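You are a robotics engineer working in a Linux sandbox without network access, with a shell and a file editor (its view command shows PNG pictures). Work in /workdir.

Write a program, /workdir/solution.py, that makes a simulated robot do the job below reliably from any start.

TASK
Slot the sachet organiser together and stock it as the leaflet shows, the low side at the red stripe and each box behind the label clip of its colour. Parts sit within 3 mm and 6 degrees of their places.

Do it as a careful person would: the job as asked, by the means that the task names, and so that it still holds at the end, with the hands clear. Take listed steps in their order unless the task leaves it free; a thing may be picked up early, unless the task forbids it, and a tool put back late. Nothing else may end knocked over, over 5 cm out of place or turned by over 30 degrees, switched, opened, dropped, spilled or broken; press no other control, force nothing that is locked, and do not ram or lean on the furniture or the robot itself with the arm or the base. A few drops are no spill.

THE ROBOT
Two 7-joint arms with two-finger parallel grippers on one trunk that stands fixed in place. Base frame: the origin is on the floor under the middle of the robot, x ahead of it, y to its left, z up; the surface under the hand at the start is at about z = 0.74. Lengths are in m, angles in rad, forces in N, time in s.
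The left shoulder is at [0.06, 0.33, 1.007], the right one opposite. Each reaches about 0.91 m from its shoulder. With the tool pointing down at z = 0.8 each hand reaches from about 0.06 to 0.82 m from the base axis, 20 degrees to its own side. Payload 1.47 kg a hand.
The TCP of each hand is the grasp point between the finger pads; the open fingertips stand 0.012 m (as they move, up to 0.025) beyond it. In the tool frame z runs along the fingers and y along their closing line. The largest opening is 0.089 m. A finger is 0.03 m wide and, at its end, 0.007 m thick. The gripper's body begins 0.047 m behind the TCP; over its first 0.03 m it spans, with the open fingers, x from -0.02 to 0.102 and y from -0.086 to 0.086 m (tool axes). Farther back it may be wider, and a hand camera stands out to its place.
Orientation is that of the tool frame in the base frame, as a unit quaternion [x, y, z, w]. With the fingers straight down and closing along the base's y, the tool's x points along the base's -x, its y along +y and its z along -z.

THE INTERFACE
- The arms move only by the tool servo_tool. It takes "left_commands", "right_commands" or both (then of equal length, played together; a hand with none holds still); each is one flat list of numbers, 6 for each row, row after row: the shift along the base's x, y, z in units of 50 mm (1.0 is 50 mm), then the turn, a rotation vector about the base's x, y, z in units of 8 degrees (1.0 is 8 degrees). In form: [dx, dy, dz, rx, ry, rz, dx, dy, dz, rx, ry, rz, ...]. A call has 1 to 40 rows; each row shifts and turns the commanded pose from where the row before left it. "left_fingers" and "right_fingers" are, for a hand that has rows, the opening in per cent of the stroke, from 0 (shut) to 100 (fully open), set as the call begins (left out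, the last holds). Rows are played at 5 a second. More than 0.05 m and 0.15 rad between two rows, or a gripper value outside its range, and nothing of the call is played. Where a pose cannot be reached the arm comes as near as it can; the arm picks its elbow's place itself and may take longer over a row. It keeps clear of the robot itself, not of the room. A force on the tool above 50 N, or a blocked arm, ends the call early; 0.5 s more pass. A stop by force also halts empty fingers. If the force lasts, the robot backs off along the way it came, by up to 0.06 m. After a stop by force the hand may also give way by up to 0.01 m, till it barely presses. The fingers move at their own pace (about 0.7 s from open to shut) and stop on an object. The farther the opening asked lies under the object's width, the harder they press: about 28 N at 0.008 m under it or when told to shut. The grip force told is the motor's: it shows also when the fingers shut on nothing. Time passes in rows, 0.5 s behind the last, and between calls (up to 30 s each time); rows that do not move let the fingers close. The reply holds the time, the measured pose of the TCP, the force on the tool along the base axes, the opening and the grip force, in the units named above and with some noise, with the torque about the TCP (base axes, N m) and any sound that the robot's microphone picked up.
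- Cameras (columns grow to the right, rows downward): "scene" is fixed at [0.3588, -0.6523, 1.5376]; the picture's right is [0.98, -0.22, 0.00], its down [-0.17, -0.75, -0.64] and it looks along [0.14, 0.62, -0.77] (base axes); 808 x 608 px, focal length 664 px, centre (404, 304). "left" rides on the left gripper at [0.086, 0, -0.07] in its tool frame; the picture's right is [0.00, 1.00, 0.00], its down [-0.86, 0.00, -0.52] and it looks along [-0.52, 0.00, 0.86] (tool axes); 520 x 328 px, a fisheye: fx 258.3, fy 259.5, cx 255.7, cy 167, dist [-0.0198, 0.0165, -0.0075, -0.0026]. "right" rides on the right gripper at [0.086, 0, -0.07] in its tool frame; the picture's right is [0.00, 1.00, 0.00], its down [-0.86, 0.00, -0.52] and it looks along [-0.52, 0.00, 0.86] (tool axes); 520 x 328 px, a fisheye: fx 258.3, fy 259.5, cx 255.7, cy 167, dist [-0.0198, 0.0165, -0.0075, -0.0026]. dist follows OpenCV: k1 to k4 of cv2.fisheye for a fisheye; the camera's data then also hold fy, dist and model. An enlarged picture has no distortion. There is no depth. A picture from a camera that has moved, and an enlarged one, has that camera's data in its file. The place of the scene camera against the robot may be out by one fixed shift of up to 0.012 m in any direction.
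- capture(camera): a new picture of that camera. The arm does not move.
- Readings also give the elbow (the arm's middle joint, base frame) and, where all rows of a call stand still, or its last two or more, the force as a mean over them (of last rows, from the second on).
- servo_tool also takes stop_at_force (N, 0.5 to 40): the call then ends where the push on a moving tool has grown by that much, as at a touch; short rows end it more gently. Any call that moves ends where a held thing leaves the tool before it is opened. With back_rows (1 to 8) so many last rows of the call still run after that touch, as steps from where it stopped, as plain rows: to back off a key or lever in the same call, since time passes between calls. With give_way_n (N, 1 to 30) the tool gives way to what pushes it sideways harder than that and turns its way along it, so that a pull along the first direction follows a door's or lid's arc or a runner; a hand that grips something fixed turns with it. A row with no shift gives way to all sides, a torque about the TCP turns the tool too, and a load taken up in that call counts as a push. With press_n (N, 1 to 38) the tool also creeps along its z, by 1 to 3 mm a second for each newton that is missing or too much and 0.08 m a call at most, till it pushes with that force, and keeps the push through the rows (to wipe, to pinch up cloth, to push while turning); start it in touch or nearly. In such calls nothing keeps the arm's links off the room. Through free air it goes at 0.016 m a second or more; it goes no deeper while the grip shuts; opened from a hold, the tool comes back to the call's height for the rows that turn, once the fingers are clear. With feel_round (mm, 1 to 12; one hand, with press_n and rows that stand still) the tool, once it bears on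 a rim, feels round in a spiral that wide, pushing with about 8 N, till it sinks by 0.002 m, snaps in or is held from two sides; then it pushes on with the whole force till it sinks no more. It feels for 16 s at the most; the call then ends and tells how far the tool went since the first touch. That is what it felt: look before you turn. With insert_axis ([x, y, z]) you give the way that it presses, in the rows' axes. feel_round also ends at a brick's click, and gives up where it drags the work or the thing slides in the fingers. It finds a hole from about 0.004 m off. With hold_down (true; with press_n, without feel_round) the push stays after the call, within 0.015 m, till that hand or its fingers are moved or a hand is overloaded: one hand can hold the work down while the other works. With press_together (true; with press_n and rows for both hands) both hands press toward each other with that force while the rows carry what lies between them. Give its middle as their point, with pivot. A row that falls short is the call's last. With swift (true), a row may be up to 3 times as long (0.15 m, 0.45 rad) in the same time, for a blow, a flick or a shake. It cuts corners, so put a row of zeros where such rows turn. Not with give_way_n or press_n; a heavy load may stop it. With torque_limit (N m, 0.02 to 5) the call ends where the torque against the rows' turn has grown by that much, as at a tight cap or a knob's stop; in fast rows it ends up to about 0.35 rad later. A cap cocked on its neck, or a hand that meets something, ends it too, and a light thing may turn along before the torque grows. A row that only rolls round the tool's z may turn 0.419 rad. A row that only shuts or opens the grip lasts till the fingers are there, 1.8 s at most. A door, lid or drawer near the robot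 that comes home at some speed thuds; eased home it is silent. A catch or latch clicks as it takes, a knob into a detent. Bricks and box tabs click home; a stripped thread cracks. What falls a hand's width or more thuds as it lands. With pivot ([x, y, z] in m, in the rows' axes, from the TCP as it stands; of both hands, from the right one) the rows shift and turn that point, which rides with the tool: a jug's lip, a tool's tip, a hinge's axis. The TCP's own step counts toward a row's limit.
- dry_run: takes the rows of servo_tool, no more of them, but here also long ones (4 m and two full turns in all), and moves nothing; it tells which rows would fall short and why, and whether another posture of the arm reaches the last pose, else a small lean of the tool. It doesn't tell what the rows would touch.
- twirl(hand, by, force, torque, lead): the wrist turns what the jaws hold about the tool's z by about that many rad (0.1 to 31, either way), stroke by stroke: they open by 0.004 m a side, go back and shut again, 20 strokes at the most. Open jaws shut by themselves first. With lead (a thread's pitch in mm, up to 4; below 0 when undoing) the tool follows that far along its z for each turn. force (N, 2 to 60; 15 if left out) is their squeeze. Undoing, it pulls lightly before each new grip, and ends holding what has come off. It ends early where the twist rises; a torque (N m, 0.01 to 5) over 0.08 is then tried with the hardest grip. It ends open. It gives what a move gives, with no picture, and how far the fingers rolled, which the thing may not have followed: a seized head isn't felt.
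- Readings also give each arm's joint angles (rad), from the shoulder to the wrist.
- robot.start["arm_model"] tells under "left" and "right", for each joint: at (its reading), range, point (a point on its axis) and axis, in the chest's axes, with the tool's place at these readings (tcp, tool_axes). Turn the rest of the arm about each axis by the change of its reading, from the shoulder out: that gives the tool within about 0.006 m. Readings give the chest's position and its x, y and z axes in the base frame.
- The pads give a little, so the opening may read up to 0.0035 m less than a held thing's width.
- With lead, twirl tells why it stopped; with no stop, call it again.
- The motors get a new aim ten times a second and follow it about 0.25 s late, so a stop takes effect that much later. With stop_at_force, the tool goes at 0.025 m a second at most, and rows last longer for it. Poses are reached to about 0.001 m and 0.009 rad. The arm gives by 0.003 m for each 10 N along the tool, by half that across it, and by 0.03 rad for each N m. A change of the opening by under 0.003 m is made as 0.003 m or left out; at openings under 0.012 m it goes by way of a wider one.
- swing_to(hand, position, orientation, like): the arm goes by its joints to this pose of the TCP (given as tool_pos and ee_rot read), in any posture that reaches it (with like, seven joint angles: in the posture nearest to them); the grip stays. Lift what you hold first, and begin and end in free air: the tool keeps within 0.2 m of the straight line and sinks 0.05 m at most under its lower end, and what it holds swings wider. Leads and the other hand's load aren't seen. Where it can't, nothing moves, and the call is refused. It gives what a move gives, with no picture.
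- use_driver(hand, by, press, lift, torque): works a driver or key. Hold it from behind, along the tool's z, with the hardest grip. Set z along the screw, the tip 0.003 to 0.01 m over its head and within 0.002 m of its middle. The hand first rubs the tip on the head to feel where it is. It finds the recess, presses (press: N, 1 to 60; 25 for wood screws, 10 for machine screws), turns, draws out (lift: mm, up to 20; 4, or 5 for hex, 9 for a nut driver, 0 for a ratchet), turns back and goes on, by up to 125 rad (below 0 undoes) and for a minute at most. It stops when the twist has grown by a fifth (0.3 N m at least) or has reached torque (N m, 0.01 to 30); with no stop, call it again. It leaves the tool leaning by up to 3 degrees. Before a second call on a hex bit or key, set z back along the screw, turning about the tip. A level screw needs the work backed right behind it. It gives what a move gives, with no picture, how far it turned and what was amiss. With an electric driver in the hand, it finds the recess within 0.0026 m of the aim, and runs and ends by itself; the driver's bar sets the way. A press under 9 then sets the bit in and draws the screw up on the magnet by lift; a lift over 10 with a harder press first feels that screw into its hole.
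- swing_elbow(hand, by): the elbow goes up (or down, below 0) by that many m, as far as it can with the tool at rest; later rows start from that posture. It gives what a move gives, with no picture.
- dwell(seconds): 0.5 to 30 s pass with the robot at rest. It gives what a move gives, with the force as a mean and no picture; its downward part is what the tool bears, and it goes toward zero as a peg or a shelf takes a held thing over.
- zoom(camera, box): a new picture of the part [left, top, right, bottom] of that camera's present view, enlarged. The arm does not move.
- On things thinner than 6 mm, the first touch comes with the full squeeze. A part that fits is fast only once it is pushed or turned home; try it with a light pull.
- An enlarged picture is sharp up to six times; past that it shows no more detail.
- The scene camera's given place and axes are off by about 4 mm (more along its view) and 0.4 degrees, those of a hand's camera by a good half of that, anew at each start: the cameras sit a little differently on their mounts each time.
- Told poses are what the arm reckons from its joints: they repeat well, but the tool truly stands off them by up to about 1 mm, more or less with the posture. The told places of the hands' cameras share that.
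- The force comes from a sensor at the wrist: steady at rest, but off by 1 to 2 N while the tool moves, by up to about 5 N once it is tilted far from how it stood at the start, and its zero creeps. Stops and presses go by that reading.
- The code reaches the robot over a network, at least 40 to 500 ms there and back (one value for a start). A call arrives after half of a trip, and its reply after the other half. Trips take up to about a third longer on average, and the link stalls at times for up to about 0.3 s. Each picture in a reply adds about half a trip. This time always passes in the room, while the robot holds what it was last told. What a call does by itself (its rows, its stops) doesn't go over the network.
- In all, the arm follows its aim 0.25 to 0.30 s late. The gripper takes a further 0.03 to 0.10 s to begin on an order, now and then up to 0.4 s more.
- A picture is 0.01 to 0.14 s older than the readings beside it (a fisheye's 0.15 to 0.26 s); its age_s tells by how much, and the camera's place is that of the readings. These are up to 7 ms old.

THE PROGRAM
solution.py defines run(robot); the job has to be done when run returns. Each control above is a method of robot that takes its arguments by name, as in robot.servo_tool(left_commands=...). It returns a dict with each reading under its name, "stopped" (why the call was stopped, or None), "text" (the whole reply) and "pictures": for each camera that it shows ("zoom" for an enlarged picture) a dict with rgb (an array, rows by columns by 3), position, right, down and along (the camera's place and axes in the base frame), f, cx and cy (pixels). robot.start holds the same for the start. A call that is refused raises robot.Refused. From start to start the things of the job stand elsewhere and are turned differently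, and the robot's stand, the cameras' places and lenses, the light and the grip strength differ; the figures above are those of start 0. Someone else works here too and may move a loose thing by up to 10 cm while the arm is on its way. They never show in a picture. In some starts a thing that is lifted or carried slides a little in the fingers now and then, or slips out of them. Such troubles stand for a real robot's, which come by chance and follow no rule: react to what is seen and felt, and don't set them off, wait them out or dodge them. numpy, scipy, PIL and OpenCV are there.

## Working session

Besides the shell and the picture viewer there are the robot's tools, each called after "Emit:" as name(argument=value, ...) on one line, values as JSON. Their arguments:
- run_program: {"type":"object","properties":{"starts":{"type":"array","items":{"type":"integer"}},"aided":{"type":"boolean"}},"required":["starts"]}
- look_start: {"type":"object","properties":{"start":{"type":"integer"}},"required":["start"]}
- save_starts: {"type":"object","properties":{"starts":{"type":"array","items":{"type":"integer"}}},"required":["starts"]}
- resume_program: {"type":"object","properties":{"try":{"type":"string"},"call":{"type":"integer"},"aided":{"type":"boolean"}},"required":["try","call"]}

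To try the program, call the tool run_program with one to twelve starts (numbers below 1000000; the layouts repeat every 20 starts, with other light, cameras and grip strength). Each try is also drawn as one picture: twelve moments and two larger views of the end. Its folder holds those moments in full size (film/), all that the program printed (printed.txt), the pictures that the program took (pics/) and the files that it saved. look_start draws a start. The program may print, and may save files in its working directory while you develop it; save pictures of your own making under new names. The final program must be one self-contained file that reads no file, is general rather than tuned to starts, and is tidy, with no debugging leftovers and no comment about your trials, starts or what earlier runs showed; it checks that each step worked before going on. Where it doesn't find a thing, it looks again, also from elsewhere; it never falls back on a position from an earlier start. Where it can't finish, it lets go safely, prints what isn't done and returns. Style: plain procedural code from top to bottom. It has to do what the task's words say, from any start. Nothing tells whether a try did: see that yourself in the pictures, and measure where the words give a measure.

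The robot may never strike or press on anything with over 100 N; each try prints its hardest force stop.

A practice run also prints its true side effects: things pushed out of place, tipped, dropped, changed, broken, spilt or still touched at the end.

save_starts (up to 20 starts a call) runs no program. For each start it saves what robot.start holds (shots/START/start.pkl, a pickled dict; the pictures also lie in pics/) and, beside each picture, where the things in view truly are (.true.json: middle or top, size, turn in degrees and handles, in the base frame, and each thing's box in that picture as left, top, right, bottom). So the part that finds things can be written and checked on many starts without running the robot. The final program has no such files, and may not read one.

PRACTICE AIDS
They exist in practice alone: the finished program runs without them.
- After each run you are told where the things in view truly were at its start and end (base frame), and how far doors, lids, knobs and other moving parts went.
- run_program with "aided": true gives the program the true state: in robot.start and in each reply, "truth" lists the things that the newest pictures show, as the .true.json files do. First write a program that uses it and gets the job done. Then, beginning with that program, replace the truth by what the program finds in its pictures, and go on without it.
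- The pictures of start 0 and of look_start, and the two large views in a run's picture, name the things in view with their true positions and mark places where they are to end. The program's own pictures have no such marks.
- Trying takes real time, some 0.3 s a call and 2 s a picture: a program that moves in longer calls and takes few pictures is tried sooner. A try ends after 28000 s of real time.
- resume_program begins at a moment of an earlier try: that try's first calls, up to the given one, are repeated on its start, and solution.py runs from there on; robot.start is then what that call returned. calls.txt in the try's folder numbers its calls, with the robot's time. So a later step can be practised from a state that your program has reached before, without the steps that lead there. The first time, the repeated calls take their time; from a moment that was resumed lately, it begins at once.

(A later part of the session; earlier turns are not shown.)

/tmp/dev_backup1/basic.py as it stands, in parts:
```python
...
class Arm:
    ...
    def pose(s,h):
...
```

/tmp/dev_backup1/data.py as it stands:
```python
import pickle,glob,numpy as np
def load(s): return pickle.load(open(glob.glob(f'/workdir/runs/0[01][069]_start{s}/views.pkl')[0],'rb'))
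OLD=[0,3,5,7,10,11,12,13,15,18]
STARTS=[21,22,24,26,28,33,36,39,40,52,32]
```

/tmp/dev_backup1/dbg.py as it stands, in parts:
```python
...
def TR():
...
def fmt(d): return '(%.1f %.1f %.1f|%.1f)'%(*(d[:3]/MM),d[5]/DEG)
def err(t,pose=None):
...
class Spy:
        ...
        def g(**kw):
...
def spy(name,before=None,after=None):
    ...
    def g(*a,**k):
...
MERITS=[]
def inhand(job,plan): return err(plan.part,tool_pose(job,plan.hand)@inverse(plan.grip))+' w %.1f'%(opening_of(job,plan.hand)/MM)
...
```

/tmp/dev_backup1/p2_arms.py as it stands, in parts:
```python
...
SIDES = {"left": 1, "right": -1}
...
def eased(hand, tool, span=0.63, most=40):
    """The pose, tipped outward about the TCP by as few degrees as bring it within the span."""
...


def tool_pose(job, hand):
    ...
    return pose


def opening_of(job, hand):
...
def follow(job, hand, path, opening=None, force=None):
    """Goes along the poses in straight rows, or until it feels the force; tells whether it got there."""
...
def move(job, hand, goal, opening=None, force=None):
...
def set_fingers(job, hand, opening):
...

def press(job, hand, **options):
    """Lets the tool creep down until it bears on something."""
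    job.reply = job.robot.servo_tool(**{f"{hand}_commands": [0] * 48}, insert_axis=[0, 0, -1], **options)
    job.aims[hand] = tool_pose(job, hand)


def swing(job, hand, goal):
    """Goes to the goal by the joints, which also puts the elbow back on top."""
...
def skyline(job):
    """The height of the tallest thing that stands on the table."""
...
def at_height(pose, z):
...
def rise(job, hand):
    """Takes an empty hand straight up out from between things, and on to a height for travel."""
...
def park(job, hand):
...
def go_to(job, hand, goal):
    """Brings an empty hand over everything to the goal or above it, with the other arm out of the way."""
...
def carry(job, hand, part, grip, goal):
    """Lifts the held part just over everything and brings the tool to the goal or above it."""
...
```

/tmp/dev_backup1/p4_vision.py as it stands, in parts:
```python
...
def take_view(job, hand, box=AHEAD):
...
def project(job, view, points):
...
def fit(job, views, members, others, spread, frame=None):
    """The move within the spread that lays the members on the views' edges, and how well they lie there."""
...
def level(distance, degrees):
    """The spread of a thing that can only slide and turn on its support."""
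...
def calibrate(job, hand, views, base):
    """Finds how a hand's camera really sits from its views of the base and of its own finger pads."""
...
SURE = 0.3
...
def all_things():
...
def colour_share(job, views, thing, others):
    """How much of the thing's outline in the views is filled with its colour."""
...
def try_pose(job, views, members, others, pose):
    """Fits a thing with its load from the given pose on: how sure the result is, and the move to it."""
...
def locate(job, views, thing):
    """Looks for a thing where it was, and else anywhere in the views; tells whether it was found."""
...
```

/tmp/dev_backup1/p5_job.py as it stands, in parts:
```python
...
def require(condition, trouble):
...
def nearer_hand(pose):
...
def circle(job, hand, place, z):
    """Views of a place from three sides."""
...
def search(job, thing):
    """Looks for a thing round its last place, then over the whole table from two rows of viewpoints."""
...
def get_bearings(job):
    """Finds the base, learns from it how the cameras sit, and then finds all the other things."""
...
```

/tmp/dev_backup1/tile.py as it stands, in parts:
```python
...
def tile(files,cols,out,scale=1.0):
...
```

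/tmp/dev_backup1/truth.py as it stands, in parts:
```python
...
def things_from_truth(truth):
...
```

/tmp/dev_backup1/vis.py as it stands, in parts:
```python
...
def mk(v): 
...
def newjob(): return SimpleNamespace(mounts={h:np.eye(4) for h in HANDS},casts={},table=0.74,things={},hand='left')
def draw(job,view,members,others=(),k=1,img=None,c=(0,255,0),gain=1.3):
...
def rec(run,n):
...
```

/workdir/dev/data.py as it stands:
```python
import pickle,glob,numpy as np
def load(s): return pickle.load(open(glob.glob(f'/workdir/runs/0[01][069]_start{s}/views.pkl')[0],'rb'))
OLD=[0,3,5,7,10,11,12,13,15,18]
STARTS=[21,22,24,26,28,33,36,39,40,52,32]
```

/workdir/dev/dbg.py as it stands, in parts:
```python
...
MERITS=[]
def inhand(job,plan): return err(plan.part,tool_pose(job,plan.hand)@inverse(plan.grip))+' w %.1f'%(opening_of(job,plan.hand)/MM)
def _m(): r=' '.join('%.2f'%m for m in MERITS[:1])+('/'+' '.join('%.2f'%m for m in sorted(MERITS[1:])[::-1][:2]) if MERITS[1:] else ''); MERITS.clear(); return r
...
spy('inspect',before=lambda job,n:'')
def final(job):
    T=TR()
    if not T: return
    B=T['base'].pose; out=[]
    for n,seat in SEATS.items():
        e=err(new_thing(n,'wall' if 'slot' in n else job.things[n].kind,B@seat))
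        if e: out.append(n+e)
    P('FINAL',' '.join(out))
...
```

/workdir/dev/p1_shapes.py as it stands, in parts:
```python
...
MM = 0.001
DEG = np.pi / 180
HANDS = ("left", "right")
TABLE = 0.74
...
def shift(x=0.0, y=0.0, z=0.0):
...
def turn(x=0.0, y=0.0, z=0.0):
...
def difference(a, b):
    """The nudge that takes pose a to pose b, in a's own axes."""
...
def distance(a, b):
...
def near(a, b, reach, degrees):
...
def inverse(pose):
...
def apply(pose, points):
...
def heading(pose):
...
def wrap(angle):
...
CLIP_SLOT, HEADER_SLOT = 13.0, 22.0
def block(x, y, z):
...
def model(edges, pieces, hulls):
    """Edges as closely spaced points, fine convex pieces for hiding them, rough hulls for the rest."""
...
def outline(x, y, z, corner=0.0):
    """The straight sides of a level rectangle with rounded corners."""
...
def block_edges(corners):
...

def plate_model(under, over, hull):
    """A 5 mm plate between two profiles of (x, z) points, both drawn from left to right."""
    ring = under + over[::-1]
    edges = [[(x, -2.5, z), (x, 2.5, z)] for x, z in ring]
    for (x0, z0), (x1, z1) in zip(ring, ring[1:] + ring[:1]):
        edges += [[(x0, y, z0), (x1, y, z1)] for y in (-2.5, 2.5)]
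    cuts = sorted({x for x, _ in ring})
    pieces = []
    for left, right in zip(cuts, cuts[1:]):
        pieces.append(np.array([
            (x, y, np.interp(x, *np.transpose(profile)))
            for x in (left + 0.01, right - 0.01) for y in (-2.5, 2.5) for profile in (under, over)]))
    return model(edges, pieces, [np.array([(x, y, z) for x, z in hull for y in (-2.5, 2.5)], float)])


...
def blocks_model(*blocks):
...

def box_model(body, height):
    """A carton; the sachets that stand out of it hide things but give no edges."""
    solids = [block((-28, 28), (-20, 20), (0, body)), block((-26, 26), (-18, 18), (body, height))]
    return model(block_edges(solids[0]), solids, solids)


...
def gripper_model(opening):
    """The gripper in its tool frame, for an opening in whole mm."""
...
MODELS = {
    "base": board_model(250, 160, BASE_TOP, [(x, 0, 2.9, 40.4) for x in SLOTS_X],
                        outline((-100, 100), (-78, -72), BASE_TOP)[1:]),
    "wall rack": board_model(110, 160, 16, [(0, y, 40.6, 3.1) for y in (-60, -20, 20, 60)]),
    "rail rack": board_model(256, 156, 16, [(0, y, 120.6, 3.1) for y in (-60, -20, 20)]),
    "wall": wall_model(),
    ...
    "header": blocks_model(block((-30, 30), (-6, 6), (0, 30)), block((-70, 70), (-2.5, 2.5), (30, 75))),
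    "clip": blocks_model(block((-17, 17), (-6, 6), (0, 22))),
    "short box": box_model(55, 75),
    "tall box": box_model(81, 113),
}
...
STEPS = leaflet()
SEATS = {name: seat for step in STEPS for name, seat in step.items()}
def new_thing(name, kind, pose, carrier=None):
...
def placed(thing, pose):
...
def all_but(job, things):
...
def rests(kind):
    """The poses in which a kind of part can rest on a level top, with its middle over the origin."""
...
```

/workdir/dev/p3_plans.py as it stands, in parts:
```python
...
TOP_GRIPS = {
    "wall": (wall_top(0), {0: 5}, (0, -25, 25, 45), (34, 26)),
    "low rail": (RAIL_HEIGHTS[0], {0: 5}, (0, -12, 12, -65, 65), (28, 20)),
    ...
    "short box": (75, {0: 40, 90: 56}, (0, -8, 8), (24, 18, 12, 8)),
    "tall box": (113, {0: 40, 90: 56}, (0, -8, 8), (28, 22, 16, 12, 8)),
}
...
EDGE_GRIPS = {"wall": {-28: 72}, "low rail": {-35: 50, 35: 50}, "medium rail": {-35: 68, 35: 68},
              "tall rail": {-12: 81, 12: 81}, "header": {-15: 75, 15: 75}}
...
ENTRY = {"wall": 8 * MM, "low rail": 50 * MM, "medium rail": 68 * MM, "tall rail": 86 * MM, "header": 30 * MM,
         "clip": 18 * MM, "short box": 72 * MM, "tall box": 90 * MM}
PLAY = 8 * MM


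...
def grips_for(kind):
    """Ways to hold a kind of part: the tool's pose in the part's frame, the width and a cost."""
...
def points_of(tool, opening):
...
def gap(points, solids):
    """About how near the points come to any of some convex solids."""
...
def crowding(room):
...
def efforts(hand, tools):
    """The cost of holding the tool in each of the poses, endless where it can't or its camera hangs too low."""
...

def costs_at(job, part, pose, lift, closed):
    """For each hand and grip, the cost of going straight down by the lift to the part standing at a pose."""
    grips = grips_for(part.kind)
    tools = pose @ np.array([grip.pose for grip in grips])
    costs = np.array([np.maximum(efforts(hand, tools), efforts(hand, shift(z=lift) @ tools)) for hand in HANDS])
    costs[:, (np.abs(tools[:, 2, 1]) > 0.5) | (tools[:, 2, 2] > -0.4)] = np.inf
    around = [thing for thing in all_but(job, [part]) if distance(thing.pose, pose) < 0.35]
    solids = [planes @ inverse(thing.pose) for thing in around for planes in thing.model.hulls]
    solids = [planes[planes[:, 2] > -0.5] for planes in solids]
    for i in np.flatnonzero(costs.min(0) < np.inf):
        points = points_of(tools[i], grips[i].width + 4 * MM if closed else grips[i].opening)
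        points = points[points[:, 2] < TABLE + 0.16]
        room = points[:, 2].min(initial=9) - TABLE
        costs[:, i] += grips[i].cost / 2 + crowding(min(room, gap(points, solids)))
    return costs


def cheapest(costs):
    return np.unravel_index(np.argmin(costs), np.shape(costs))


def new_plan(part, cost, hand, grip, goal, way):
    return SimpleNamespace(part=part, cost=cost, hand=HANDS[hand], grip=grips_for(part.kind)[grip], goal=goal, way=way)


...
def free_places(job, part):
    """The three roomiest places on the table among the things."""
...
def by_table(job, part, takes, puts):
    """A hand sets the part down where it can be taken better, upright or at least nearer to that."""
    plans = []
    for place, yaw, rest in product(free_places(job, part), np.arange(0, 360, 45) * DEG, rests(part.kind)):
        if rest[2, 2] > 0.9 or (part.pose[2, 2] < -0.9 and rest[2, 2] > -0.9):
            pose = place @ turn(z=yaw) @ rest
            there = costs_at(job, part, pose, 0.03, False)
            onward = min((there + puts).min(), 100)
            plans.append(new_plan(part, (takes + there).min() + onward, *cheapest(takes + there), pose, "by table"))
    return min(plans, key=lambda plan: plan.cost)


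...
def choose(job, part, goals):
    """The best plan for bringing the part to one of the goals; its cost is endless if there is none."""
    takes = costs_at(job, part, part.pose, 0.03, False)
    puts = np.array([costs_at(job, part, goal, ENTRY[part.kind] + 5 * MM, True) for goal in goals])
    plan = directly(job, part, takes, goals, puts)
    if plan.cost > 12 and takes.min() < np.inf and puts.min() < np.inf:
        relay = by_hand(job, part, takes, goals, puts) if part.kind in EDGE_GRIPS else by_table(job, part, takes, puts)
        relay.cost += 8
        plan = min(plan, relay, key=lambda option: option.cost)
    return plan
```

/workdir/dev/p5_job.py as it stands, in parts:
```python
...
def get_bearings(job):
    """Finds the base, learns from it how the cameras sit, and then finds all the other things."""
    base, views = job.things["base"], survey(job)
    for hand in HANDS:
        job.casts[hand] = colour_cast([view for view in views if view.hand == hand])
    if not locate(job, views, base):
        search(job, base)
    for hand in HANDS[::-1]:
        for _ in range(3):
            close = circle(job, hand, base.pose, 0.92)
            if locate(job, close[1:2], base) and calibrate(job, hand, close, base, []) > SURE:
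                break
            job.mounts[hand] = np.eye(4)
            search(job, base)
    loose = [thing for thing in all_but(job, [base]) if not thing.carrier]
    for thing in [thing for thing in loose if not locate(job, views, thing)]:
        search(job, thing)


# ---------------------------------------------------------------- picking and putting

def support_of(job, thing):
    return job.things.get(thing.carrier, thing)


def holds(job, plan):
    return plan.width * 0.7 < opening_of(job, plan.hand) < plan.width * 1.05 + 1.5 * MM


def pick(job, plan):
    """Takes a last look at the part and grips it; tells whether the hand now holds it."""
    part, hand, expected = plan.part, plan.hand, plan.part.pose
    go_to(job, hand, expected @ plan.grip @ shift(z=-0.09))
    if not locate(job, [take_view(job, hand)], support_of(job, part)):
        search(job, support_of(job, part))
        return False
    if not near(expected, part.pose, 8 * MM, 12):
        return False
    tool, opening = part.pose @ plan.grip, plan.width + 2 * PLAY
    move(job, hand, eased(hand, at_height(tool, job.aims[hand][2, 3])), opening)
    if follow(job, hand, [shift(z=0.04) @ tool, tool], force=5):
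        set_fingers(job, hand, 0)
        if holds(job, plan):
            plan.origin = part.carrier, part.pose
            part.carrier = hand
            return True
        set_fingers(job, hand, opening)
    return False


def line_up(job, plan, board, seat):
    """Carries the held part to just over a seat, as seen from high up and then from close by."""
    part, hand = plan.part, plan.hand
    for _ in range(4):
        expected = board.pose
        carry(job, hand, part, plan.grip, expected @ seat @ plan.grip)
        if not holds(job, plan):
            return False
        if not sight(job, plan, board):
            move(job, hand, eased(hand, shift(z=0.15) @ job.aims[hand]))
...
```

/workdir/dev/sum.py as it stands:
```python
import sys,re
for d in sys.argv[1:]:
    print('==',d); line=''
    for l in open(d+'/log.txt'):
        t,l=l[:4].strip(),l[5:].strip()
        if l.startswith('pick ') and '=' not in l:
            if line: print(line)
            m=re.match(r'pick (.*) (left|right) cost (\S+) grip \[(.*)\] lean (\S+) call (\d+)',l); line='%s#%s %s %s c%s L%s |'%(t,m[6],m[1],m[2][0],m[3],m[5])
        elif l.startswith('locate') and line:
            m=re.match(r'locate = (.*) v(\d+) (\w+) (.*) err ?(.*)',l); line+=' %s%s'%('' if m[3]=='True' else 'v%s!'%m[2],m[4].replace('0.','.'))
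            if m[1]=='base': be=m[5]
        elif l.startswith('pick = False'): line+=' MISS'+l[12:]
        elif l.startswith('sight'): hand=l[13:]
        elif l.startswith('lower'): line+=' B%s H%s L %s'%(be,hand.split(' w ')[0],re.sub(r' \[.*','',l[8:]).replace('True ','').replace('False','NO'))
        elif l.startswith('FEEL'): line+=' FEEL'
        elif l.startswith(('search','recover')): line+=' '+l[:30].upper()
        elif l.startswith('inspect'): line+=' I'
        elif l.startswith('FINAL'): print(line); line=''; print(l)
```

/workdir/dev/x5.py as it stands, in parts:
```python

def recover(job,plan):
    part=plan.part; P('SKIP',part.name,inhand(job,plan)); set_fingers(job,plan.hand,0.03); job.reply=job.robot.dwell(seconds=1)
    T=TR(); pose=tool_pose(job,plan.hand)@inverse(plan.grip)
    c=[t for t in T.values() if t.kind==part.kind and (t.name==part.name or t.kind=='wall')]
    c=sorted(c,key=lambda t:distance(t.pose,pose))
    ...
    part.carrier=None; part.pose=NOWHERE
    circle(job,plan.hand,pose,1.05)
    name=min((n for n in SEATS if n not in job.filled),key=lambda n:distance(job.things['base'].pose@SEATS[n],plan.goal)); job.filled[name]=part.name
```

```bash
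cd /workdir; sed -i 's/"wall": (wall_top(0), {0: 5}, (0, -25, 25, 45), (34, 26)),/"wall": (wall_top(0), {0: 5}, (0, -25, 25, -40, 40), (34, 26, 18)),/' dev/p3_plans.py; python3 /tmp/why.py | cut -c1-200; (OMP_NUM_THREADS=1 python3 dev/t_plan.py 1 2 3 5 7 9 11 6 > /tmp/a.txt 2>&1 &  OMP_NUM_THREADS=1 python3 dev/t_plan.py 12 13 14 15 16 17 18 >/tmp/b.txt 2>&1; wait); cat /tmp/a.txt /tmp/b.txt
```

```text
1 take left 67 
1 take right 51 
14.943713580770535 by hand
2 take left 40 
2 take right 49 
15.842626441828594 by hand
3 take left 5 
3 take right 49 
18.265560896476934 by hand
4 take left 0 
4 take right 49 (x0 z50 d-0 c+1)0.3 (x-0 z42 d-10 c+1)0.5 (x0 z50 d10 c+1)0.6 (x-0 z50 d-10 c+1)0.7 (x0 z42 d-0 c+1)0.8 (x0 z58 d-0 c+1)0.9 (x0 z58 d10 c+1)1.0 (x25 z50 d-10 c+1)1.1 (x25 z58 d-0 c+1)1
4 put left 35 (x0 z42 d-0 c-1)0.3 (x0 z50 d10 c-1)0.4 (x0 z50 d-0 c-1)0.7 (x25 z50 d-0 c-1)0.8 (x-25 z34 d10 c-1)0.9 (x0 z58 d10 c-1)1.0 (x25 z58 d-0 c-1)1.1 (x25 z58 d10 c-1)1.2 (x-25 z42 d10 c-1)1.2
4 put right 3 (x40 z71 d40 c-1)4.1 (x40 z71 d30 c+1)4.1 (x40 z71 d30 c-1)4.1
inf directly
1 found (0.503 -0.021 -176) 38.0s red clip:7
2 found (0.492 -0.101 -96) 34.5s 
3 truth (0.523 0.021 -111) 33.6s 
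5 truth (0.528 0.062 96) 32.1s 
7 truth (0.489 -0.086 1) 50.4s blue clip:NONE brown clip:20/by table yellow clip:7
9 truth (0.517 -0.027 -84) 37.5s 
11 truth (0.623 0.007 4) 29.1s pink box:10
6 found (0.636 0.030 172) 36.8s red clip:10/by table
12 found (0.681 0.029 74) 32.0s slot 4:NONE low rail:12/by hand pink clip:18/by table red box:8 green box:8 pink box:7
13 found (0.384 0.088 -94) 37.2s 
14 truth (0.582 0.051 -177) 35.3s 
15 truth (0.555 -0.109 6) 31.8s 
16 found (0.563 -0.018 57) 33.0s pink clip:10
17 truth (0.559 -0.064 -79) 37.3s 
18 truth (0.473 -0.018 -180) 40.5s 
```

```bash
cd /workdir; cat > /tmp/bx.py <<'EOF'
exec(open('/workdir/dev/vis.py').read())
import re,glob
MT=pickle.load(open('/tmp/MT.pkl','rb')); print(list(MT)[:2])
def box2(body,height,top,hx,hy):
    solids = [block((-28, 28), (-20, 20), (0, body)), block((-hx, hx), (-hy, hy), (body, top))]
    return model(block_edges(solids[0])+outline((-hx,hx),(-hy,hy),top), solids, solids)
ALT={'old':dict(MODELS),'top':dict(MODELS,**{'short box':box2(55,75,75,25.5,17),'tall box':box2(81,113,112,25.5,17)})}
for run in sorted(glob.glob('/workdir/runs/016_*')):
    r=run.split('/')[-1]
    for l in open(run+'/log.txt'):
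        m=re.search(r'locate = (\w+ box) v(\d+) ',l)
        if m and int(m[2])>16:
            job,v=rec(r,int(m[2])); t=job.things[m[1]]
            if m[1] not in v.truth: continue
            job.mounts=MT.get(r,MT.get(int(r[-2:]))); out=''
            for k,M in ALT.items():
                t.model=M[t.kind]; me,ch=try_pose(job,[v],[t],all_but(job,[t]),t.pose); d=difference(ch@t.pose,v.truth[m[1]].pose)
                out+=' %s %.2f (%.1f %.1f %.1f)'%(k,me,d[0]*1e3,d[1]*1e3,wrap(2*(heading(ch@t.pose)-heading(v.truth[m[1]].pose)))/2/DEG)
            print(r,m[2],m[1],'lean %.0f'%(np.arcsin(v.gripper.pose[2,0])/DEG),out)
EOF
python3 /tmp/bx.py
```

```text
['016_start41', '016_start42']
016_start41 77 brown box lean 10  old 0.17 (7.3 10.0 0.6) top 0.41 (0.1 0.2 0.8)
016_start41 90 pink box lean -10  old 0.63 (2.2 -1.5 3.4) top 0.64 (1.8 -0.5 0.5)
016_start41 93 red box lean -10  old 0.92 (0.5 -0.4 0.2) top 0.81 (0.4 -0.4 -0.0)
016_start41 96 green box lean -10  old 0.55 (1.0 -0.3 2.7) top 0.63 (0.4 1.0 -0.2)
016_start41 97 green box lean -10  old 0.00 (-41.1 29.9 -0.2) top 0.00 (-53.8 32.7 4.8)
016_start41 98 green box lean -10  old 0.75 (0.6 0.6 0.4) top 0.71 (0.6 0.9 0.4)
016_start42 93 brown box lean -0  old 0.68 (-0.6 -1.7 -0.3) top 0.60 (-0.4 -1.4 -0.3)
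016_start42 99 red box lean -10  old 0.81 (-1.4 -1.9 -0.3) top 0.70 (-1.5 0.3 -0.8)
016_start42 102 pink box lean -10  old 0.73 (-2.1 -0.8 0.4) top 0.62 (-2.0 -0.6 0.9)
016_start42 105 green box lean -10  old 0.80 (-0.8 -1.6 0.4) top 0.67 (-1.1 1.0 0.4)
016_start43 81 brown box lean -10  old 0.51 (0.3 0.8 0.2) top 0.62 (0.1 1.0 -0.7)
016_start43 93 pink box lean 20  old 0.63 (-0.8 8.3 2.6) top 0.74 (-0.8 -0.3 -0.0)
016_start43 103 green box lean 20  old 0.24 (0.2 -3.7 0.1) top 0.29 (0.2 0.4 0.3)
016_start43 104 green box lean -16  old 0.85 (-0.2 -0.5 -0.7) top 0.66 (-0.1 -0.7 -0.9)
016_start43 114 red box lean -10  old 0.89 (1.1 0.5 0.4) top 0.72 (1.1 0.6 0.2)
016_start43 115 red box lean -10  old 0.11 (-0.1 -2.6 0.5) top 0.11 (-0.1 1.1 1.0)
016_start43 118 red box lean 0  old 0.72 (-0.3 -4.8 0.1) top 0.56 (-0.4 1.5 0.6)
016_start43 119 red box lean -10  old 0.21 (0.8 1.9 0.0) top 0.28 (0.6 1.8 -0.8)
016_start43 122 red box lean 0  old 0.74 (-0.2 -4.6 0.1) top 0.44 (-0.2 -5.0 0.3)
016_start43 123 red box lean -10  old 0.19 (-0.3 -22.6 1.2) top 0.17 (-0.3 -22.6 0.9)
016_start43 126 red box lean 0  old 0.74 (-0.3 -4.6 0.1) top 0.46 (-0.3 -4.9 0.3)
016_start43 127 red box lean -10  old 0.08 (0.6 1.5 0.1) top 0.11 (0.2 1.4 -1.0)
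016_start43 130 red box lean 0  old 0.62 (-0.3 -10.2 0.0) top 0.36 (-0.4 -10.3 0.2)
016_start43 131 red box lean -10  old 0.20 (0.5 1.6 0.5) top 0.27 (0.2 1.5 -0.6)
016_start43 134 red box lean 0  old 0.73 (-0.2 -5.0 0.1) top 0.43 (-0.2 -5.4 0.4)
016_start43 135 red box lean -10  old 0.22 (-0.0 -22.5 1.4) top 0.18 (-0.1 -22.6 0.8)
016_start43 138 red box lean 0  old 0.50 (-0.3 -13.1 0.1) top 0.38 (-0.4 -10.5 0.1)
016_start43 139 red box lean -10  old 0.15 (-0.4 -22.4 1.5) top 0.24 (0.1 1.8 -0.9)
016_start43 142 red box lean 0  old 0.31 (-0.2 -18.5 -0.2) top 0.19 (-0.2 -18.3 -0.1)
016_start43 143 red box lean -10  old 0.19 (-0.2 -22.7 1.2) top 0.17 (-0.2 -22.7 0.9)
016_start43 146 red box lean 0  old 0.73 (-0.1 -4.9 0.2) top 0.45 (-0.1 -5.3 0.4)
016_start44 83 brown box lean 0  old 0.82 (0.1 -0.8 0.1) top 0.56 (-0.1 -1.0 -0.1)
016_start45 22 pink box lean 42  old 0.00 (-8659.0 406.0 82.0) top 0.00 (-8659.0 406.0 82.0)
016_start45 30 pink box lean 42  old 0.00 (-8659.0 406.0 82.0) top 0.00 (-8659.0 406.0 82.0)
```

```bash
cd /workdir; cat > /tmp/cl.py <<'EOF'
exec(open('/workdir/dev/vis.py').read())
import re,glob
ims=[]
for run in sorted(glob.glob('/workdir/runs/016_start4[1234]')):
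    r=run.split('/')[-1]
    for l in open(run+'/log.txt'):
        m=re.search(r'locate = (\w+ clip) v(\d+) True',l)
        if m and int(m[2])>16:
            job,v=rec(r,int(m[2])); t=job.things[m[1]]; u=project(job,v,apply(t.pose,np.array([[0,0,0.011]])))[0].astype(int)
            im=v.rgb[max(u[1]-60,0):u[1]+60,max(u[0]-60,0):u[0]+60]
            if im.size: ims.append(cv2.resize(np.clip(im*1.4,0,255).astype(np.uint8),(240,240),interpolation=cv2.INTER_CUBIC))
print(v.rgb.shape,v.f)
tile(ims[:18],6,'/workdir/pics/t.png')
EOF
python3 /tmp/cl.py
```

```text
(520, 520, 3) 393.3
```

View /workdir/pics/t.png

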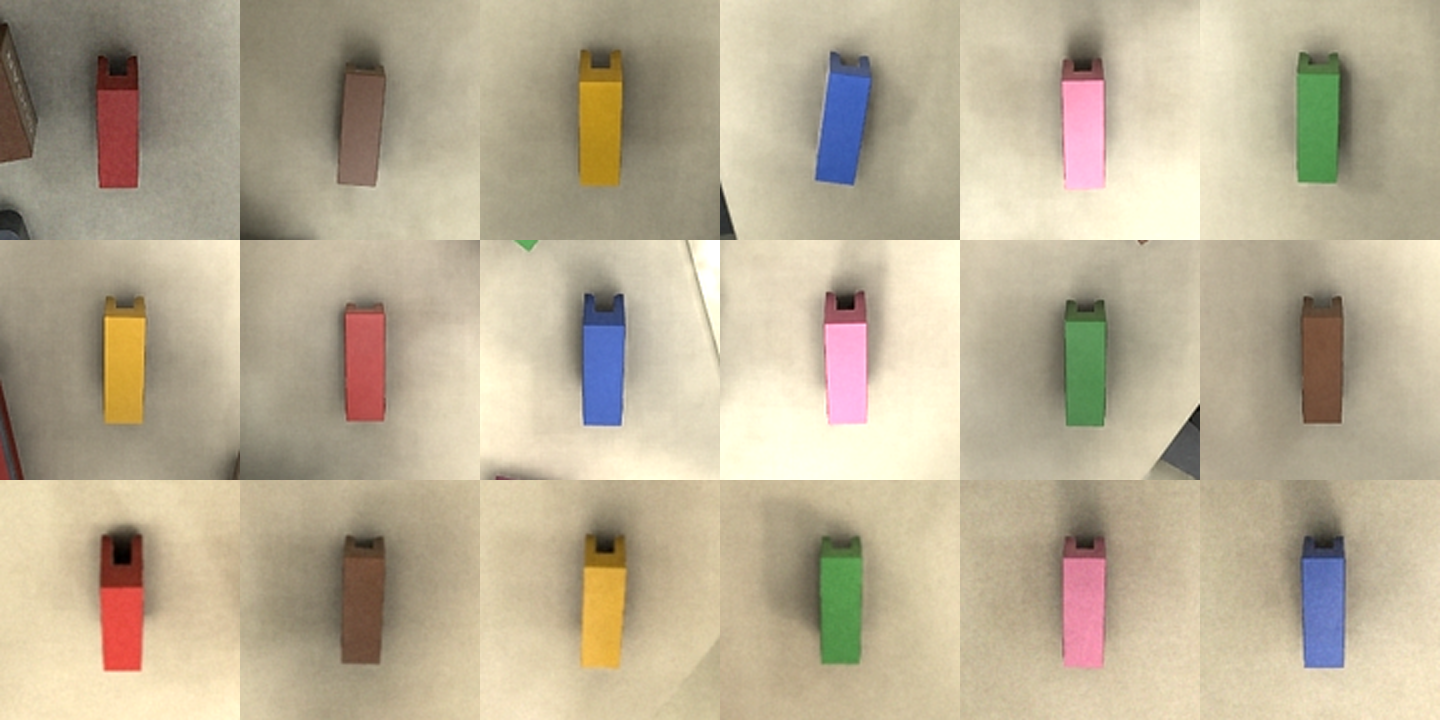

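```bash
cd /workdir; python3 - <<'EOF'
p='/workdir/dev/p1_shapes.py'; s=open(p).read()
s=s.replace('''def plate_model(under, over, hull):
    """A 5 mm plate between two profiles of (x, z) points, both drawn from left to right."""
    ring = under + over[::-1]
    edges = [[(x, -2.5, z), (x, 2.5, z)] for x, z in ring]
    for (x0, z0), (x1, z1) in zip(ring, ring[1:] + ring[:1]):
        edges += [[(x0, y, z0), (x1, y, z1)] for y in (-2.5, 2.5)]
    cuts''','''def prism_edges(ring, half):
    """The edges of a ring of (x, z) points drawn out along y."""
    edges = [[(x, -half, z), (x, half, z)] for x, z in ring]
    for (x0, z0), (x1, z1) in zip(ring, ring[1:] + ring[:1]):
        edges += [[(x0, y, z0), (x1, y, z1)] for y in (-half, half)]
    return np.array(edges)


def plate_model(under, over, hull):
    """A 5 mm plate between two profiles of (x, z) points, both drawn from left to right."""
    ring = under + over[::-1]
    cuts''')
s=s.replace('''    return model(edges, pieces, [np.array([(x, y, z) for x, z in hull for y in (-2.5, 2.5)], float)])''','''    return model(prism_edges(ring, 2.5), pieces, [np.array([(x, y, z) for x, z in hull for y in (-2.5, 2.5)], float)])''')
s=s.replace('''def box_model(body, height):
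    """A carton; the sachets that stand out of it hide things but give no edges."""
    solids = [block((-28, 28), (-20, 20), (0, body)), block((-26, 26), (-18, 18), (body, height))]
    return model(block_edges(solids[0]), solids, solids)
''','''def clip_model():
    ring = [(-6, 0), (-3, 0), (-3, CLIP_SLOT), (3, CLIP_SLOT), (3, 0), (6, 0), (6, 22), (-6, 22)]
    pieces = [block((-17, 17), y, z) for y, z in (((-6, -3), (0, 22)), ((3, 6), (0, 22)), ((-6, 6), (CLIP_SLOT, 22)))]
    return model(prism_edges(ring, 17)[..., [1, 0, 2]], pieces, [block((-17, 17), (-6, 6), (0, 22))])


def box_model(body, height):
    """A carton with a block of sachets standing out of it."""
    solids = [block((-28, 28), (-20, 20), (0, body)), block((-25.5, 25.5), (-17, 17), (body, height))]
    return model(block_edges(solids[0]) + outline((-25.5, 25.5), (-17, 17), height), solids, solids)
''')
s=s.replace('''"clip": blocks_model(block((-17, 17), (-6, 6), (0, 22))),''','''"clip": clip_model(),''')
s=s.replace('box_model(81, 113)','box_model(81, 112)')
open(p,'w').write(s)

p='/workdir/dev/p2_arms.py'; s=open(p).read()
s=s.replace('''def press(job, hand, **options):
    """Lets the tool creep down until it bears on something."""
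    job.reply = job.robot.servo_tool(**{f"{hand}_commands": [0] * 48}, insert_axis=[0, 0, -1], **options)
''','''def press(job, hand, depth=0.0, **options):
    """Lets the tool creep down, with time enough for the depth, until it bears on something."""
    rows = int(np.clip(8 + depth / (2.5 * MM), 8, 40))
    job.reply = job.robot.servo_tool(**{f"{hand}_commands": [0] * 6 * rows}, insert_axis=[0, 0, -1], **options)
''')
open(p,'w').write(s)

p='/workdir/dev/p3_plans.py'; s=open(p).read()
a=s.index('def costs_at'); b=s.index('def cheapest')
s=s[:a]+'''def obstacles(job, part, pose):
    """The other things round a pose, as solids that reach down to the table."""
    solids = [planes @ inverse(thing.pose) for thing in all_but(job, [part]) for planes in thing.model.hulls
              if distance(thing.pose, pose) < 0.35]
    return [planes[planes[:, 2] > -0.5] for planes in solids]


def room_for(tool, opening, solids):
    points = points_of(tool, opening)
    return min(points[:, 2].min() - TABLE, gap(points[points[:, 2] < TABLE + 0.16], solids))


def costs_at(job, part, pose, lift, taking):
    """For each hand and grip, the cost of going straight down by the lift to the part at a pose."""
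    grips, solids = grips_for(part.kind), obstacles(job, part, pose)
    tools = pose @ np.array([grip.pose for grip in grips])
    costs = np.array([np.maximum(efforts(hand, tools), efforts(hand, shift(z=lift) @ tools)) for hand in HANDS])
    costs[:, (np.abs(tools[:, 2, 1]) > 0.5) | (tools[:, 2, 2] > -0.4)] = np.inf
    for i in np.flatnonzero(costs.min(0) < np.inf):
        crowded = crowding(room_for(tools[i], grips[i].opening, solids)) if taking else np.inf
        if crowded > 4:
            crowded = 6 * taking + crowding(room_for(tools[i], grips[i].width + 2 * LEAST_PLAY, solids))
        costs[:, i] += grips[i].cost / 2 + crowded
    return costs


'''+s[b:]
s=s.replace("PLAY = 8 * MM\n","PLAY, LEAST_PLAY = 8 * MM, 2 * MM\n")
s=s.replace("there = costs_at(job, part, pose, 0.03, False)","there = costs_at(job, part, pose, 0.03, True)")
s=s.replace("takes = costs_at(job, part, part.pose, 0.03, False)","takes = costs_at(job, part, part.pose, 0.03, True)")
s=s.replace("ENTRY[part.kind] + 5 * MM, True)","ENTRY[part.kind] + 5 * MM, False)")
s=s.replace('"tall box": (113,','"tall box": (112,')
s=s.replace('''    return SimpleNamespace(part=part, cost=cost, hand=HANDS[hand], grip=grips_for(part.kind)[grip], goal=goal, way=way)''','''    return SimpleNamespace(part=part, cost=cost, hand=HANDS[hand], grip=grips_for(part.kind)[grip], goal=goal,
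                           way=way, choice=(hand, grip))''')
open(p,'w').write(s)

p='/workdir/dev/p5_job.py'; s=open(p).read()
s=s.replace("calibrate(job, hand, close, base, [])","calibrate(job, hand, close, base)")
a=s.index('# ---------------------------------------------------------------- picking and putting')
s=s[:a]+'''# ---------------------------------------------------------------- picking and putting

def support_of(job, thing):
    return job.things.get(thing.carrier, thing)


def holds(job, plan):
    return plan.grip.width * 0.7 < opening_of(job, plan.hand) < plan.grip.width * 1.05 + 1.5 * MM


def held_pose(job, plan):
    return tool_pose(job, plan.hand) @ inverse(plan.grip.pose)


def close_on(job, plan, path, opening):
    """Goes along the path with open fingers and shuts them; tells whether they hold the part."""
    if follow(job, plan.hand, path, force=5):
        set_fingers(job, plan.hand, 0)
        if holds(job, plan):
            plan.part.carrier = job.hand = plan.hand
            return True
        set_fingers(job, plan.hand, opening)
    return False


def pick(job, plan):
    """Takes a last look at the part and grips it; tells whether the hand now holds it."""
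    part, hand, grip, expected = plan.part, plan.hand, plan.grip, plan.part.pose
    go_to(job, hand, expected @ grip.pose @ shift(z=-0.09))
    if not locate(job, [take_view(job, hand)], support_of(job, part)):
        search(job, support_of(job, part))
        if not near(expected, part.pose, 3 * MM, 5):
            return False
        go_to(job, hand, part.pose @ grip.pose @ shift(z=-0.09))
    if not near(expected, part.pose, 8 * MM, 12):
        return False
    tool, solids = part.pose @ grip.pose, obstacles(job, part, part.pose)
    opening = max(np.linspace(grip.opening, grip.width + 2 * LEAST_PLAY, 5),
                  key=lambda opening: min(room_for(tool, opening, solids), (opening - grip.width) / 4, 2 * MM))
    move(job, hand, eased(hand, at_height(tool, job.aims[hand][2, 3])), opening)
    return close_on(job, plan, [shift(z=0.04) @ tool, tool], opening)


def hand_over(job, plan):
    """Holds the part out for the other hand; tells whether that has taken it."""
    part, giver, taker, grip = plan.part, plan.hand, plan.then.hand, plan.then.grip
    carry(job, giver, part, plan.grip.pose, plan.goal @ plan.grip.pose)
    if not (holds(job, plan) and move(job, giver, plan.goal @ plan.grip.pose)):
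        return False
    part.pose, ready = plan.goal, plan.goal @ grip.pose @ shift(z=-0.08)
    swing(job, taker, eased(taker, shift(0, 0.15 * SIDES[taker], 0.04) @ ready))
    follow(job, taker, [shift(z=0.04) @ ready, ready], grip.opening)
    fingers = SimpleNamespace(pose=job.aims[giver], model=gripper_model(round(opening_of(job, giver) / MM)))
    spread = np.array([8 * MM, 4 * MM, 10 * MM, DEG, 3 * DEG, DEG])
    change, support = fit(job, [take_view(job, taker)], [part], [fingers], spread, plan.goal @ plan.grip.pose
                          @ shift() if False else None)
    tool = (change if support > SURE else shift()) @ plan.goal @ grip.pose
    taken = holds(job, plan) and close_on(job, plan.then, [tool @ shift(z=-0.05), tool], grip.opening)
    if taken:
        set_fingers(job, giver, plan.grip.opening)
    leaver = giver if taken else taker
    back = job.aims[leaver] @ shift(z=-0.08)
    follow(job, leaver, [back, eased(leaver, shift(0, 0.15 * SIDES[leaver], 0.04) @ back)])
    park(job, leaver)
    return taken


def sight(job, plan, board):
    plan.part.pose = held_pose(job, plan)
    return locate(job, [take_view(job, plan.hand)], board)


def line_up(job, plan, board, seat):
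    """Carries the held part to just over a seat, as seen from high up and then from close by."""
    part, hand, grip = plan.part, plan.hand, plan.grip.pose
    for _ in range(4):
        expected = board.pose
        carry(job, hand, part, grip, expected @ seat @ grip)
        if not holds(job, plan):
            return False
        if not sight(job, plan, board):
            move(job, hand, eased(hand, shift(z=0.15) @ job.aims[hand]))
            sight(job, plan, board)
        elif near(expected, board.pose, 10 * MM, 5):
            hover = eased(hand, shift(z=ENTRY[part.kind] + 0.02) @ board.pose @ seat @ grip)
            above = eased(hand, at_height(hover, job.aims[hand][2, 3]))
            if follow(job, hand, [above, hover], force=8) and sight(job, plan, board):
                return holds(job, plan)
    return False


def height_over(job, plan, goal):
    return held_pose(job, plan)[2, 3] - goal[2, 3]


def lower(job, plan, goal, entry):
    """Lowers the held part from the height of entry on until it bears on something."""
    hand, tool = plan.hand, goal @ plan.grip.pose
    follow(job, hand, [eased(hand, shift(z=entry + 0.015) @ tool), shift(z=entry + 5 * MM) @ tool, shift(z=2 * MM) @ tool],
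           force=7)
    if holds(job, plan):
        press(job, hand, height_over(job, plan, goal), press_n=6)


def insert(job, plan, goal):
    """Lowers the held part into its seat, feeling round if it stops too high; tells whether it is in.

    A part that has slid down in the fingers stops high too, but is then held from two sides.
    """
    kind = plan.part.kind
    lower(job, plan, goal, ENTRY[kind])
    if height_over(job, plan, goal) < (2.5 * MM if ENTRY[kind] < 0.02 else MOST_SLIDE):
        return True
    if "box" in kind or not holds(job, plan):
        return False
    press(job, plan.hand, press_n=8, feel_round=5)
    held_in = "two sides" in str(job.reply["stopped"])
    press(job, plan.hand, height_over(job, plan, goal), press_n=6)
    return height_over(job, plan, goal) < (MOST_SLIDE if held_in or ENTRY[kind] > 0.02 else 2.5 * MM)


def let_go(job, plan, carrier, pose):
    set_fingers(job, plan.hand, max(opening_of(job, plan.hand) + 5 * MM, 16 * MM))
    plan.part.carrier, plan.part.pose = carrier, pose
    rise(job, plan.hand)


def put(job, plan, seat):
    """Sets the held part into its seat on the base; tells whether it went in."""
    base = job.things["base"]
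    for _ in range(2):
        if holds(job, plan) and line_up(job, plan, base, seat) and insert(job, plan, base.pose @ seat) and holds(job, plan):
            let_go(job, plan, "base", base.pose @ seat)
            return True
    return False


def set_down(job, plan, pose):
    """Stands the held part on the table, unless something is in the way."""
    carry(job, plan.hand, plan.part, plan.grip.pose, pose @ plan.grip.pose)
    if holds(job, plan):
        move(job, plan.hand, shift(z=0.03) @ pose @ plan.grip.pose, force=7)
        lower(job, plan, pose, 0)
    if holds(job, plan) and height_over(job, plan, pose) < MOST_SLIDE:
        let_go(job, plan, None, pose)


def recover(job, plan):
    """Deals with a part that isn't where the plan was to leave it: stands it on the table, or finds where it fell."""
    part = plan.part
    if holds(job, plan):
        poses = [place @ turn(z=yaw * DEG) @ rest for place in free_places(job, part) for yaw in range(0, 360, 45)
                 for rest in rests(part.kind)[:1]]
        set_down(job, plan, min(poses, key=lambda pose: costs_at(job, part, pose, 0.03, True)[plan.choice]))
        require(not holds(job, plan) or part.carrier is None, f"the {part.name} can't be put anywhere")
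    if part.carrier:
        find_dropped(job, plan)


def find_dropped(job, plan):
    part, pose = plan.part, held_pose(job, plan)
    set_fingers(job, plan.hand, 0.03)
    part.carrier, part.pose = None, shift(*pose[:2, 3], TABLE) @ turn(z=heading(pose))
    search(job, part)


def carry_out(job, plan, name):
    """Tries to follow a plan for the seat of this name."""
    base = job.things["base"]
    origin = inverse(base.pose)
    if not pick(job, plan):
        return
    if plan.way == "by hand" and hand_over(job, plan):
        plan = plan.then
    if plan.way == "by table":
        set_down(job, plan, plan.goal)
    elif plan.way == "directly" and put(job, plan, origin @ plan.goal):
        job.filled[name] = plan.part.name
    if plan.part.carrier in HANDS:
        recover(job, plan)


# ---------------------------------------------------------------- the job

def plan_for(job, name):
    goal = job.things["base"].pose @ SEATS[name]
    if name in job.things:
        return choose(job, job.things[name], [goal, goal @ turn(z=np.pi)])
    walls = [thing for thing in job.things.values() if thing.kind == "wall" and thing.name not in job.filled.values()]
    return min((choose(job, wall, [goal]) for wall in walls), key=lambda plan: plan.cost)


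def fill(job, names):
    """Fills the open ones of these seats, the hardest first."""
    for _ in range(2 * len(names) + 6):
        plans = {name: plan_for(job, name) for name in names if name not in job.filled}
        if not plans:
            return
        name = max(plans, key=lambda name: plans[name].cost if plans[name].cost < np.inf else -1)
        require(plans[name].cost < np.inf, f"no hand can bring the {plans[name].part.name} to its place")
        carry_out(job, plans[name], name)
    require(all(name in job.filled for name in names), "a part doesn't go into its place")


def measure(job, views, part):
    spread = np.array([6 * MM, 6 * MM, 10 * MM, 0, 0, 6 * DEG])
    return fit(job, views, [part], all_but(job, [part]), spread)


def inspect(job, names):
    base = job.things["base"]
    views = circle(job, nearer_hand(base.pose), base.pose, skyline(job) + 0.08)
    found = locate(job, views, base)
    for name in names:
        if name in job.filled and job.things[job.filled[name]].carrier == "base":
            measure(job, views, job.things[job.filled[name]])
    return found


def run(robot):
    job = SimpleNamespace(robot=robot, reply=robot.start, things=all_things(), filled={}, hand="left",
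                          aims={}, casts={}, mounts={hand: np.eye(4) for hand in HANDS})
    job.aims = {hand: tool_pose(job, hand) for hand in HANDS}
    try:
        get_bearings(job)
        for step in STEPS:
            fill(job, step)
            inspect(job, step)
    except (RuntimeError, robot.Refused) as trouble:
        print(f"Stopped, because {trouble}. Not done:", ", ".join(name for name in SEATS if name not in job.filled))
    for hand in HANDS:
        park(job, hand)
'''
s=s.replace('''[part], [fingers], spread, plan.goal @ plan.grip.pose
                          @ shift() if False else None)''','''[part], [fingers], spread)''')
s=s.replace("def support_of","MOST_SLIDE = 15 * MM\n\n\ndef support_of")
open(p,'w').write(s)
EOF
python3 - <<'EOF'
import re
p='/workdir/dev/dbg.py'; s=open(p).read()
a=s.index("def inhand"); b=s.index("def final")
s=s[:a]+'''def inhand(job,plan): return err(plan.part,held_pose(job,plan))+' w %.1f'%(opening_of(job,plan.hand)/MM)
def _m(): r=' '.join('%.2f'%m for m in MERITS[:1])+('/'+' '.join('%.2f'%m for m in sorted(MERITS[1:])[::-1][:2]) if MERITS[1:] else ''); MERITS.clear(); return r
def gd(g): return '%s lean %.0f'%((g.pose[:3,3]/MM).round(),np.arcsin(g.pose[2,0])/DEG)
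spy('try_pose',after=lambda r,*a:MERITS.append(r[0]))
spy('locate',after=lambda r,job,views,t,*a:'%s v%d %s %s err %s'%(t.name,views[-1].n,bool(r),_m(),err(t)))
spy('calibrate',after=lambda r,job,h,*a:'%s %.2f %s %s'%(h,r,(difference(np.eye(4),job.mounts[h])/([MM]*3+[DEG]*3)).round(2),err(job.things['base'])))
spy('get_bearings',before=lambda job:'')
spy('search',before=lambda job,t,*a:t.name)
spy('pick',before=lambda job,p:'%s %s cost %.1f grip %s call %d %s'%(p.part.name,p.hand,p.cost,gd(p.grip),job.robot.calls,p.way),after=lambda r,job,p:'%s %s'%(r,inhand(job,p)))
spy('put',before=lambda job,p,*a:'',after=lambda r,job,p,*a:'%s %s'%(r,err(p.part)))
spy('set_down',before=lambda job,p,pose:str(pose[:3,3].round(3)),after=lambda r,job,p,*a:'%s %s'%(p.part.carrier,err(p.part)))
spy('hand_over',before=lambda job,p:'at %s yaw %.0f to %s call %d'%(p.goal[:3,3].round(3),heading(p.goal)/DEG,gd(p.then.grip),job.robot.calls),after=lambda r,job,p:'%s %s'%(r,inhand(job,p.then if r else p)))
spy('sight',after=lambda r,job,p,*a:'hand '+inhand(job,p))
spy('insert',after=lambda r,job,p,goal:'%s h %.1f %s %s'%(r,height_over(job,p,goal)/MM,err(p.part,goal),np.round(job.reply[p.hand+'_ft_force'],1)))
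spy('lower',after=lambda r,job,p,goal,e:'h %.1f'%(height_over(job,p,goal)/MM))
spy('recover',before=lambda job,p:'%s %s'%(p.part.name,inhand(job,p)))
spy('inspect',before=lambda job,n:'')
def seat_err(job,t):
    T=TR()
    return err(t,T['base'].pose@inverse(job.things['base'].pose)@t.pose) if T else ''
spy('measure',after=lambda r,job,views,t:'%s v%d %.2f %s true %s'%(t.name,views[-1].n,r[1],fmt(difference(t.pose,r[0]@t.pose)),seat_err(job,t)))
'''+s[b:]
open(p,'w').write(s)
p='/workdir/dev/x5.py'; s=open(p).read()
s=s.replace("def recover(job,plan)","def find_dropped(job,plan)").replace("tool_pose(job,plan.hand)@inverse(plan.grip)","held_pose(job,plan)")
s=s.replace("    name=min((n for n in SEATS if n not in job.filled),key=lambda n:distance(job.things['base'].pose@SEATS[n],plan.goal)); job.filled[name]=part.name","    name=part.name if part.name in SEATS else min((n for n in SEATS if n not in job.filled),key=lambda n:distance(job.things['base'].pose@SEATS[n],plan.goal)); job.filled[name]=part.name\n    if part.kind in EDGE_GRIPS and part.kind!='header': raise RuntimeError('plate dropped')")
open(p,'w').write(s)
p='/workdir/dev/sum.py'
open(p,'w').write('''import sys,re
for d in sys.argv[1:]:
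    print('==',d); line=''; be=hand=''
    for l in open(d+'/log.txt'):
        t,l=l[:4].strip(),l[5:].strip()
        if l.startswith('pick ') and '=' not in l:
            if line: print(line)
            m=re.match(r'pick (.*) (left|right) cost (\\S+) grip \\[(.*)\\] lean (\\S+) call (\\d+) (.*)',l); line='%s#%s %s %s c%s L%s %s|'%(t,m[6],m[1],m[2][0],m[3],m[5],m[7].replace('directly',''))
        elif l.startswith('locate') and line:
            m=re.match(r'locate = (.*) v(\\d+) (\\w+) (.*) err ?(.*)',l); line+=' %s%s'%('' if m[3]=='True' else 'v%s!'%m[2],m[4].replace('0.','.'))
            if m[1]=='base': be=m[5]
        elif l.startswith('pick = False'): line+=' MISS'+l[12:]
        elif l.startswith('sight'): hand=l[13:]
        elif l.startswith('insert'): line+=' B%s H%s L %s'%(be,hand.split(' w ')[0],re.sub(r' \\[.*','',l[9:]).replace('True ','').replace('False','NO'))
        elif l.startswith('lower'): h=l[8:]
        elif l.startswith('FEEL'): line+=' FEEL'
        elif l.startswith(('search','recover','SKIP','REFUSED','hand_over =','set_down =','STOP','MOVED')): line+=' '+re.sub(r'servo_tool|stopped in|call ','',l)[:70].upper()
        elif l.startswith('inspect'): line+=' I'
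        elif l.startswith(('FINAL','LANDED')): print(line); line=''; print(l)
''')
EOF
sh dev/build.sh p5_job.py truth.py dbg.py x5.py; sed -i 's/job.things\[.base.\],\[\])/job.things["base"])/' dev/t_find.py; cat dev/data.py; (OMP_NUM_THREADS=1 python3 dev/t_find.py 21 22 24 26 28 > /tmp/a.txt 2>&1 &  OMP_NUM_THREADS=1 python3 dev/t_find.py 32 33 36 39 40 52 >/tmp/b.txt 2>&1; wait); cat /tmp/a.txt /tmp/b.txt
```

```text
1409 solution.py
import pickle,glob,numpy as np
def load(s): return pickle.load(open(glob.glob(f'/workdir/runs/0[01][069]_start{s}/views.pkl')[0],'rb'))
OLD=[0,3,5,7,10,11,12,13,15,18]
STARTS=[21,22,24,26,28,33,36,39,40,52,32]
21 B62/0 ra46/32 wa48/38 br60/27 bl44/26 ye38/26 gr73/38 re59/23 pi44/33 br45/31 bl89/38 ye50/25 gr58/30 re50/31 pi60/40 51s
22 B76/0 ra43/29 wa49/43 br46/26 bl49/20 ye64/30 gr65/29 re67/34 pi62/25 br66/0 bl71/29 ye62/4 gr61/20 re59/34 pi50/39 51s
24 B58/0 ra45/29 wa39/31 br43/24 bl53/27 ye50/23 gr56/16 re57/32 pi57/33 br39/0 bl43/7 ye46/0 gr45/38 re48/10 pi53/21 43s
26 B48/0 ra50/29 wa35/25 br39/25 bl66/33 ye34/20 gr63/29 re41/19 pi56/25 br!!27/0(8515,77) bl41/19 ye37/0 gr40/30 re31/30 pi46/40 51s
28 B60/0 ra51/32 wa48/41 br43/25 bl64/28 ye50/20 gr56/25 re55/22 pi53/32 br55/25 bl50/13 ye57/0 gr53/36 re52/31 pi47/38 60s
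32 B47/0 ra!!25/20(8311,104) wa35/26 br56/36 bl55/26 ye37/31 gr41/25 re62/34 pi48/19 br43/5 bl44/0 ye38/0 gr46/21 re39/33 pi31/29(369,43) 71s
33 B64/0 ra38/27 wa53/38 br61/32 bl52/42 ye69/38 gr56/28 re72/34 pi54/34 br59/5 bl58/5 ye66/24 gr69/8 re56/31 pi56/26 45s
36 B66/0 ra47/30 wa42/31 br54/21 bl64/32 ye38/16 gr60/38 re51/19 pi61/21 br48/37(124,13) bl56/0 ye48/5 gr45/15 re33/32(484,-18) pi50/33 59s
39 B60/0 ra38/25 wa46/38 br68/35 bl65/34 ye70/18 gr50/20 re50/22 pi58/35 br60/0 bl61/16 ye46/28 gr52/21 re58/35 pi43/41 53s
40 B48/0 ra48/31 wa45/36 br53/33 bl50/24 ye42/17 gr63/28 re46/31 pi62/31 br41/7 bl42/9 ye40/0 gr!!26/13(8535,-77) re32/30 pi44/37 62s
52 B53/0 ra32/20 wa43/34 br62/28 bl68/23 ye40/17 gr52/38 re61/30 pi49/24 br43/37 bl43/11 ye49/18 gr50/22 re42/31 pi35/31 55s
```

```bash
cd /workdir; cat > /tmp/fp.py <<'EOF'
exec(open('/workdir/dev/vis.py').read())
ims=[]
for s,n in ((36,'brown clip'),(36,'red clip'),(32,'pink clip'),(26,'brown clip'),(40,'green clip')):
    d=load(s); T=things_from_truth(d['start']['truth']); job=newjob()
    L,job.mounts,job.casts=pickle.load(open(f'/tmp/lay{s}.pkl','rb')); job.things={k:new_thing(k,kind,p,c) for k,(kind,p,c) in L.items()}
    V=[mk(v) for v in d['views'] if v['tag']=='survey']
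    for pose in (job.things[n].pose,T[n].pose):
        t=placed(job.things[n],pose); row=[]
        if pose[0,3]>5: continue
        for v in V:
            u=project(job,v,pose[None,:3,3])[0].astype(int)
            if 30<u[0]<490 and 30<u[1]<490:
                im=draw(job,v,[t],all_but(job,[t]),k=3); row.append(im[(u[1]-30)*3:(u[1]+30)*3,(u[0]-30)*3:(u[0]+30)*3])
        row=(row+[np.zeros((180,180,3),np.uint8)]*4)[:4]; ims+=row
        print(s,n,pose[:2,3].round(3),['%.2f'%x for x in (fit(job,V,[t],all_but(job,[t]),level(3,5))[1],colour_share(job,V,t,all_but(job,[t])))])
tile(ims,8,'/workdir/pics/t.png')
EOF
python3 /tmp/fp.py
```

```text
36 brown clip [ 0.352 -0.197] ['0.52', '0.65']
36 brown clip [ 0.31  -0.081] ['0.37', '0.97']
36 red clip [0.793 0.001] ['0.32', '0.84']
36 red clip [ 0.352 -0.199] ['0.54', '0.00']
32 pink clip [0.862 0.183] ['0.31', '0.87']
32 pink clip [0.51  0.296] ['0.30', '0.88']
26 brown clip [ 0.486 -0.113] ['0.32', '0.98']
40 green clip [0.466 0.095] ['0.25', '0.97']
```

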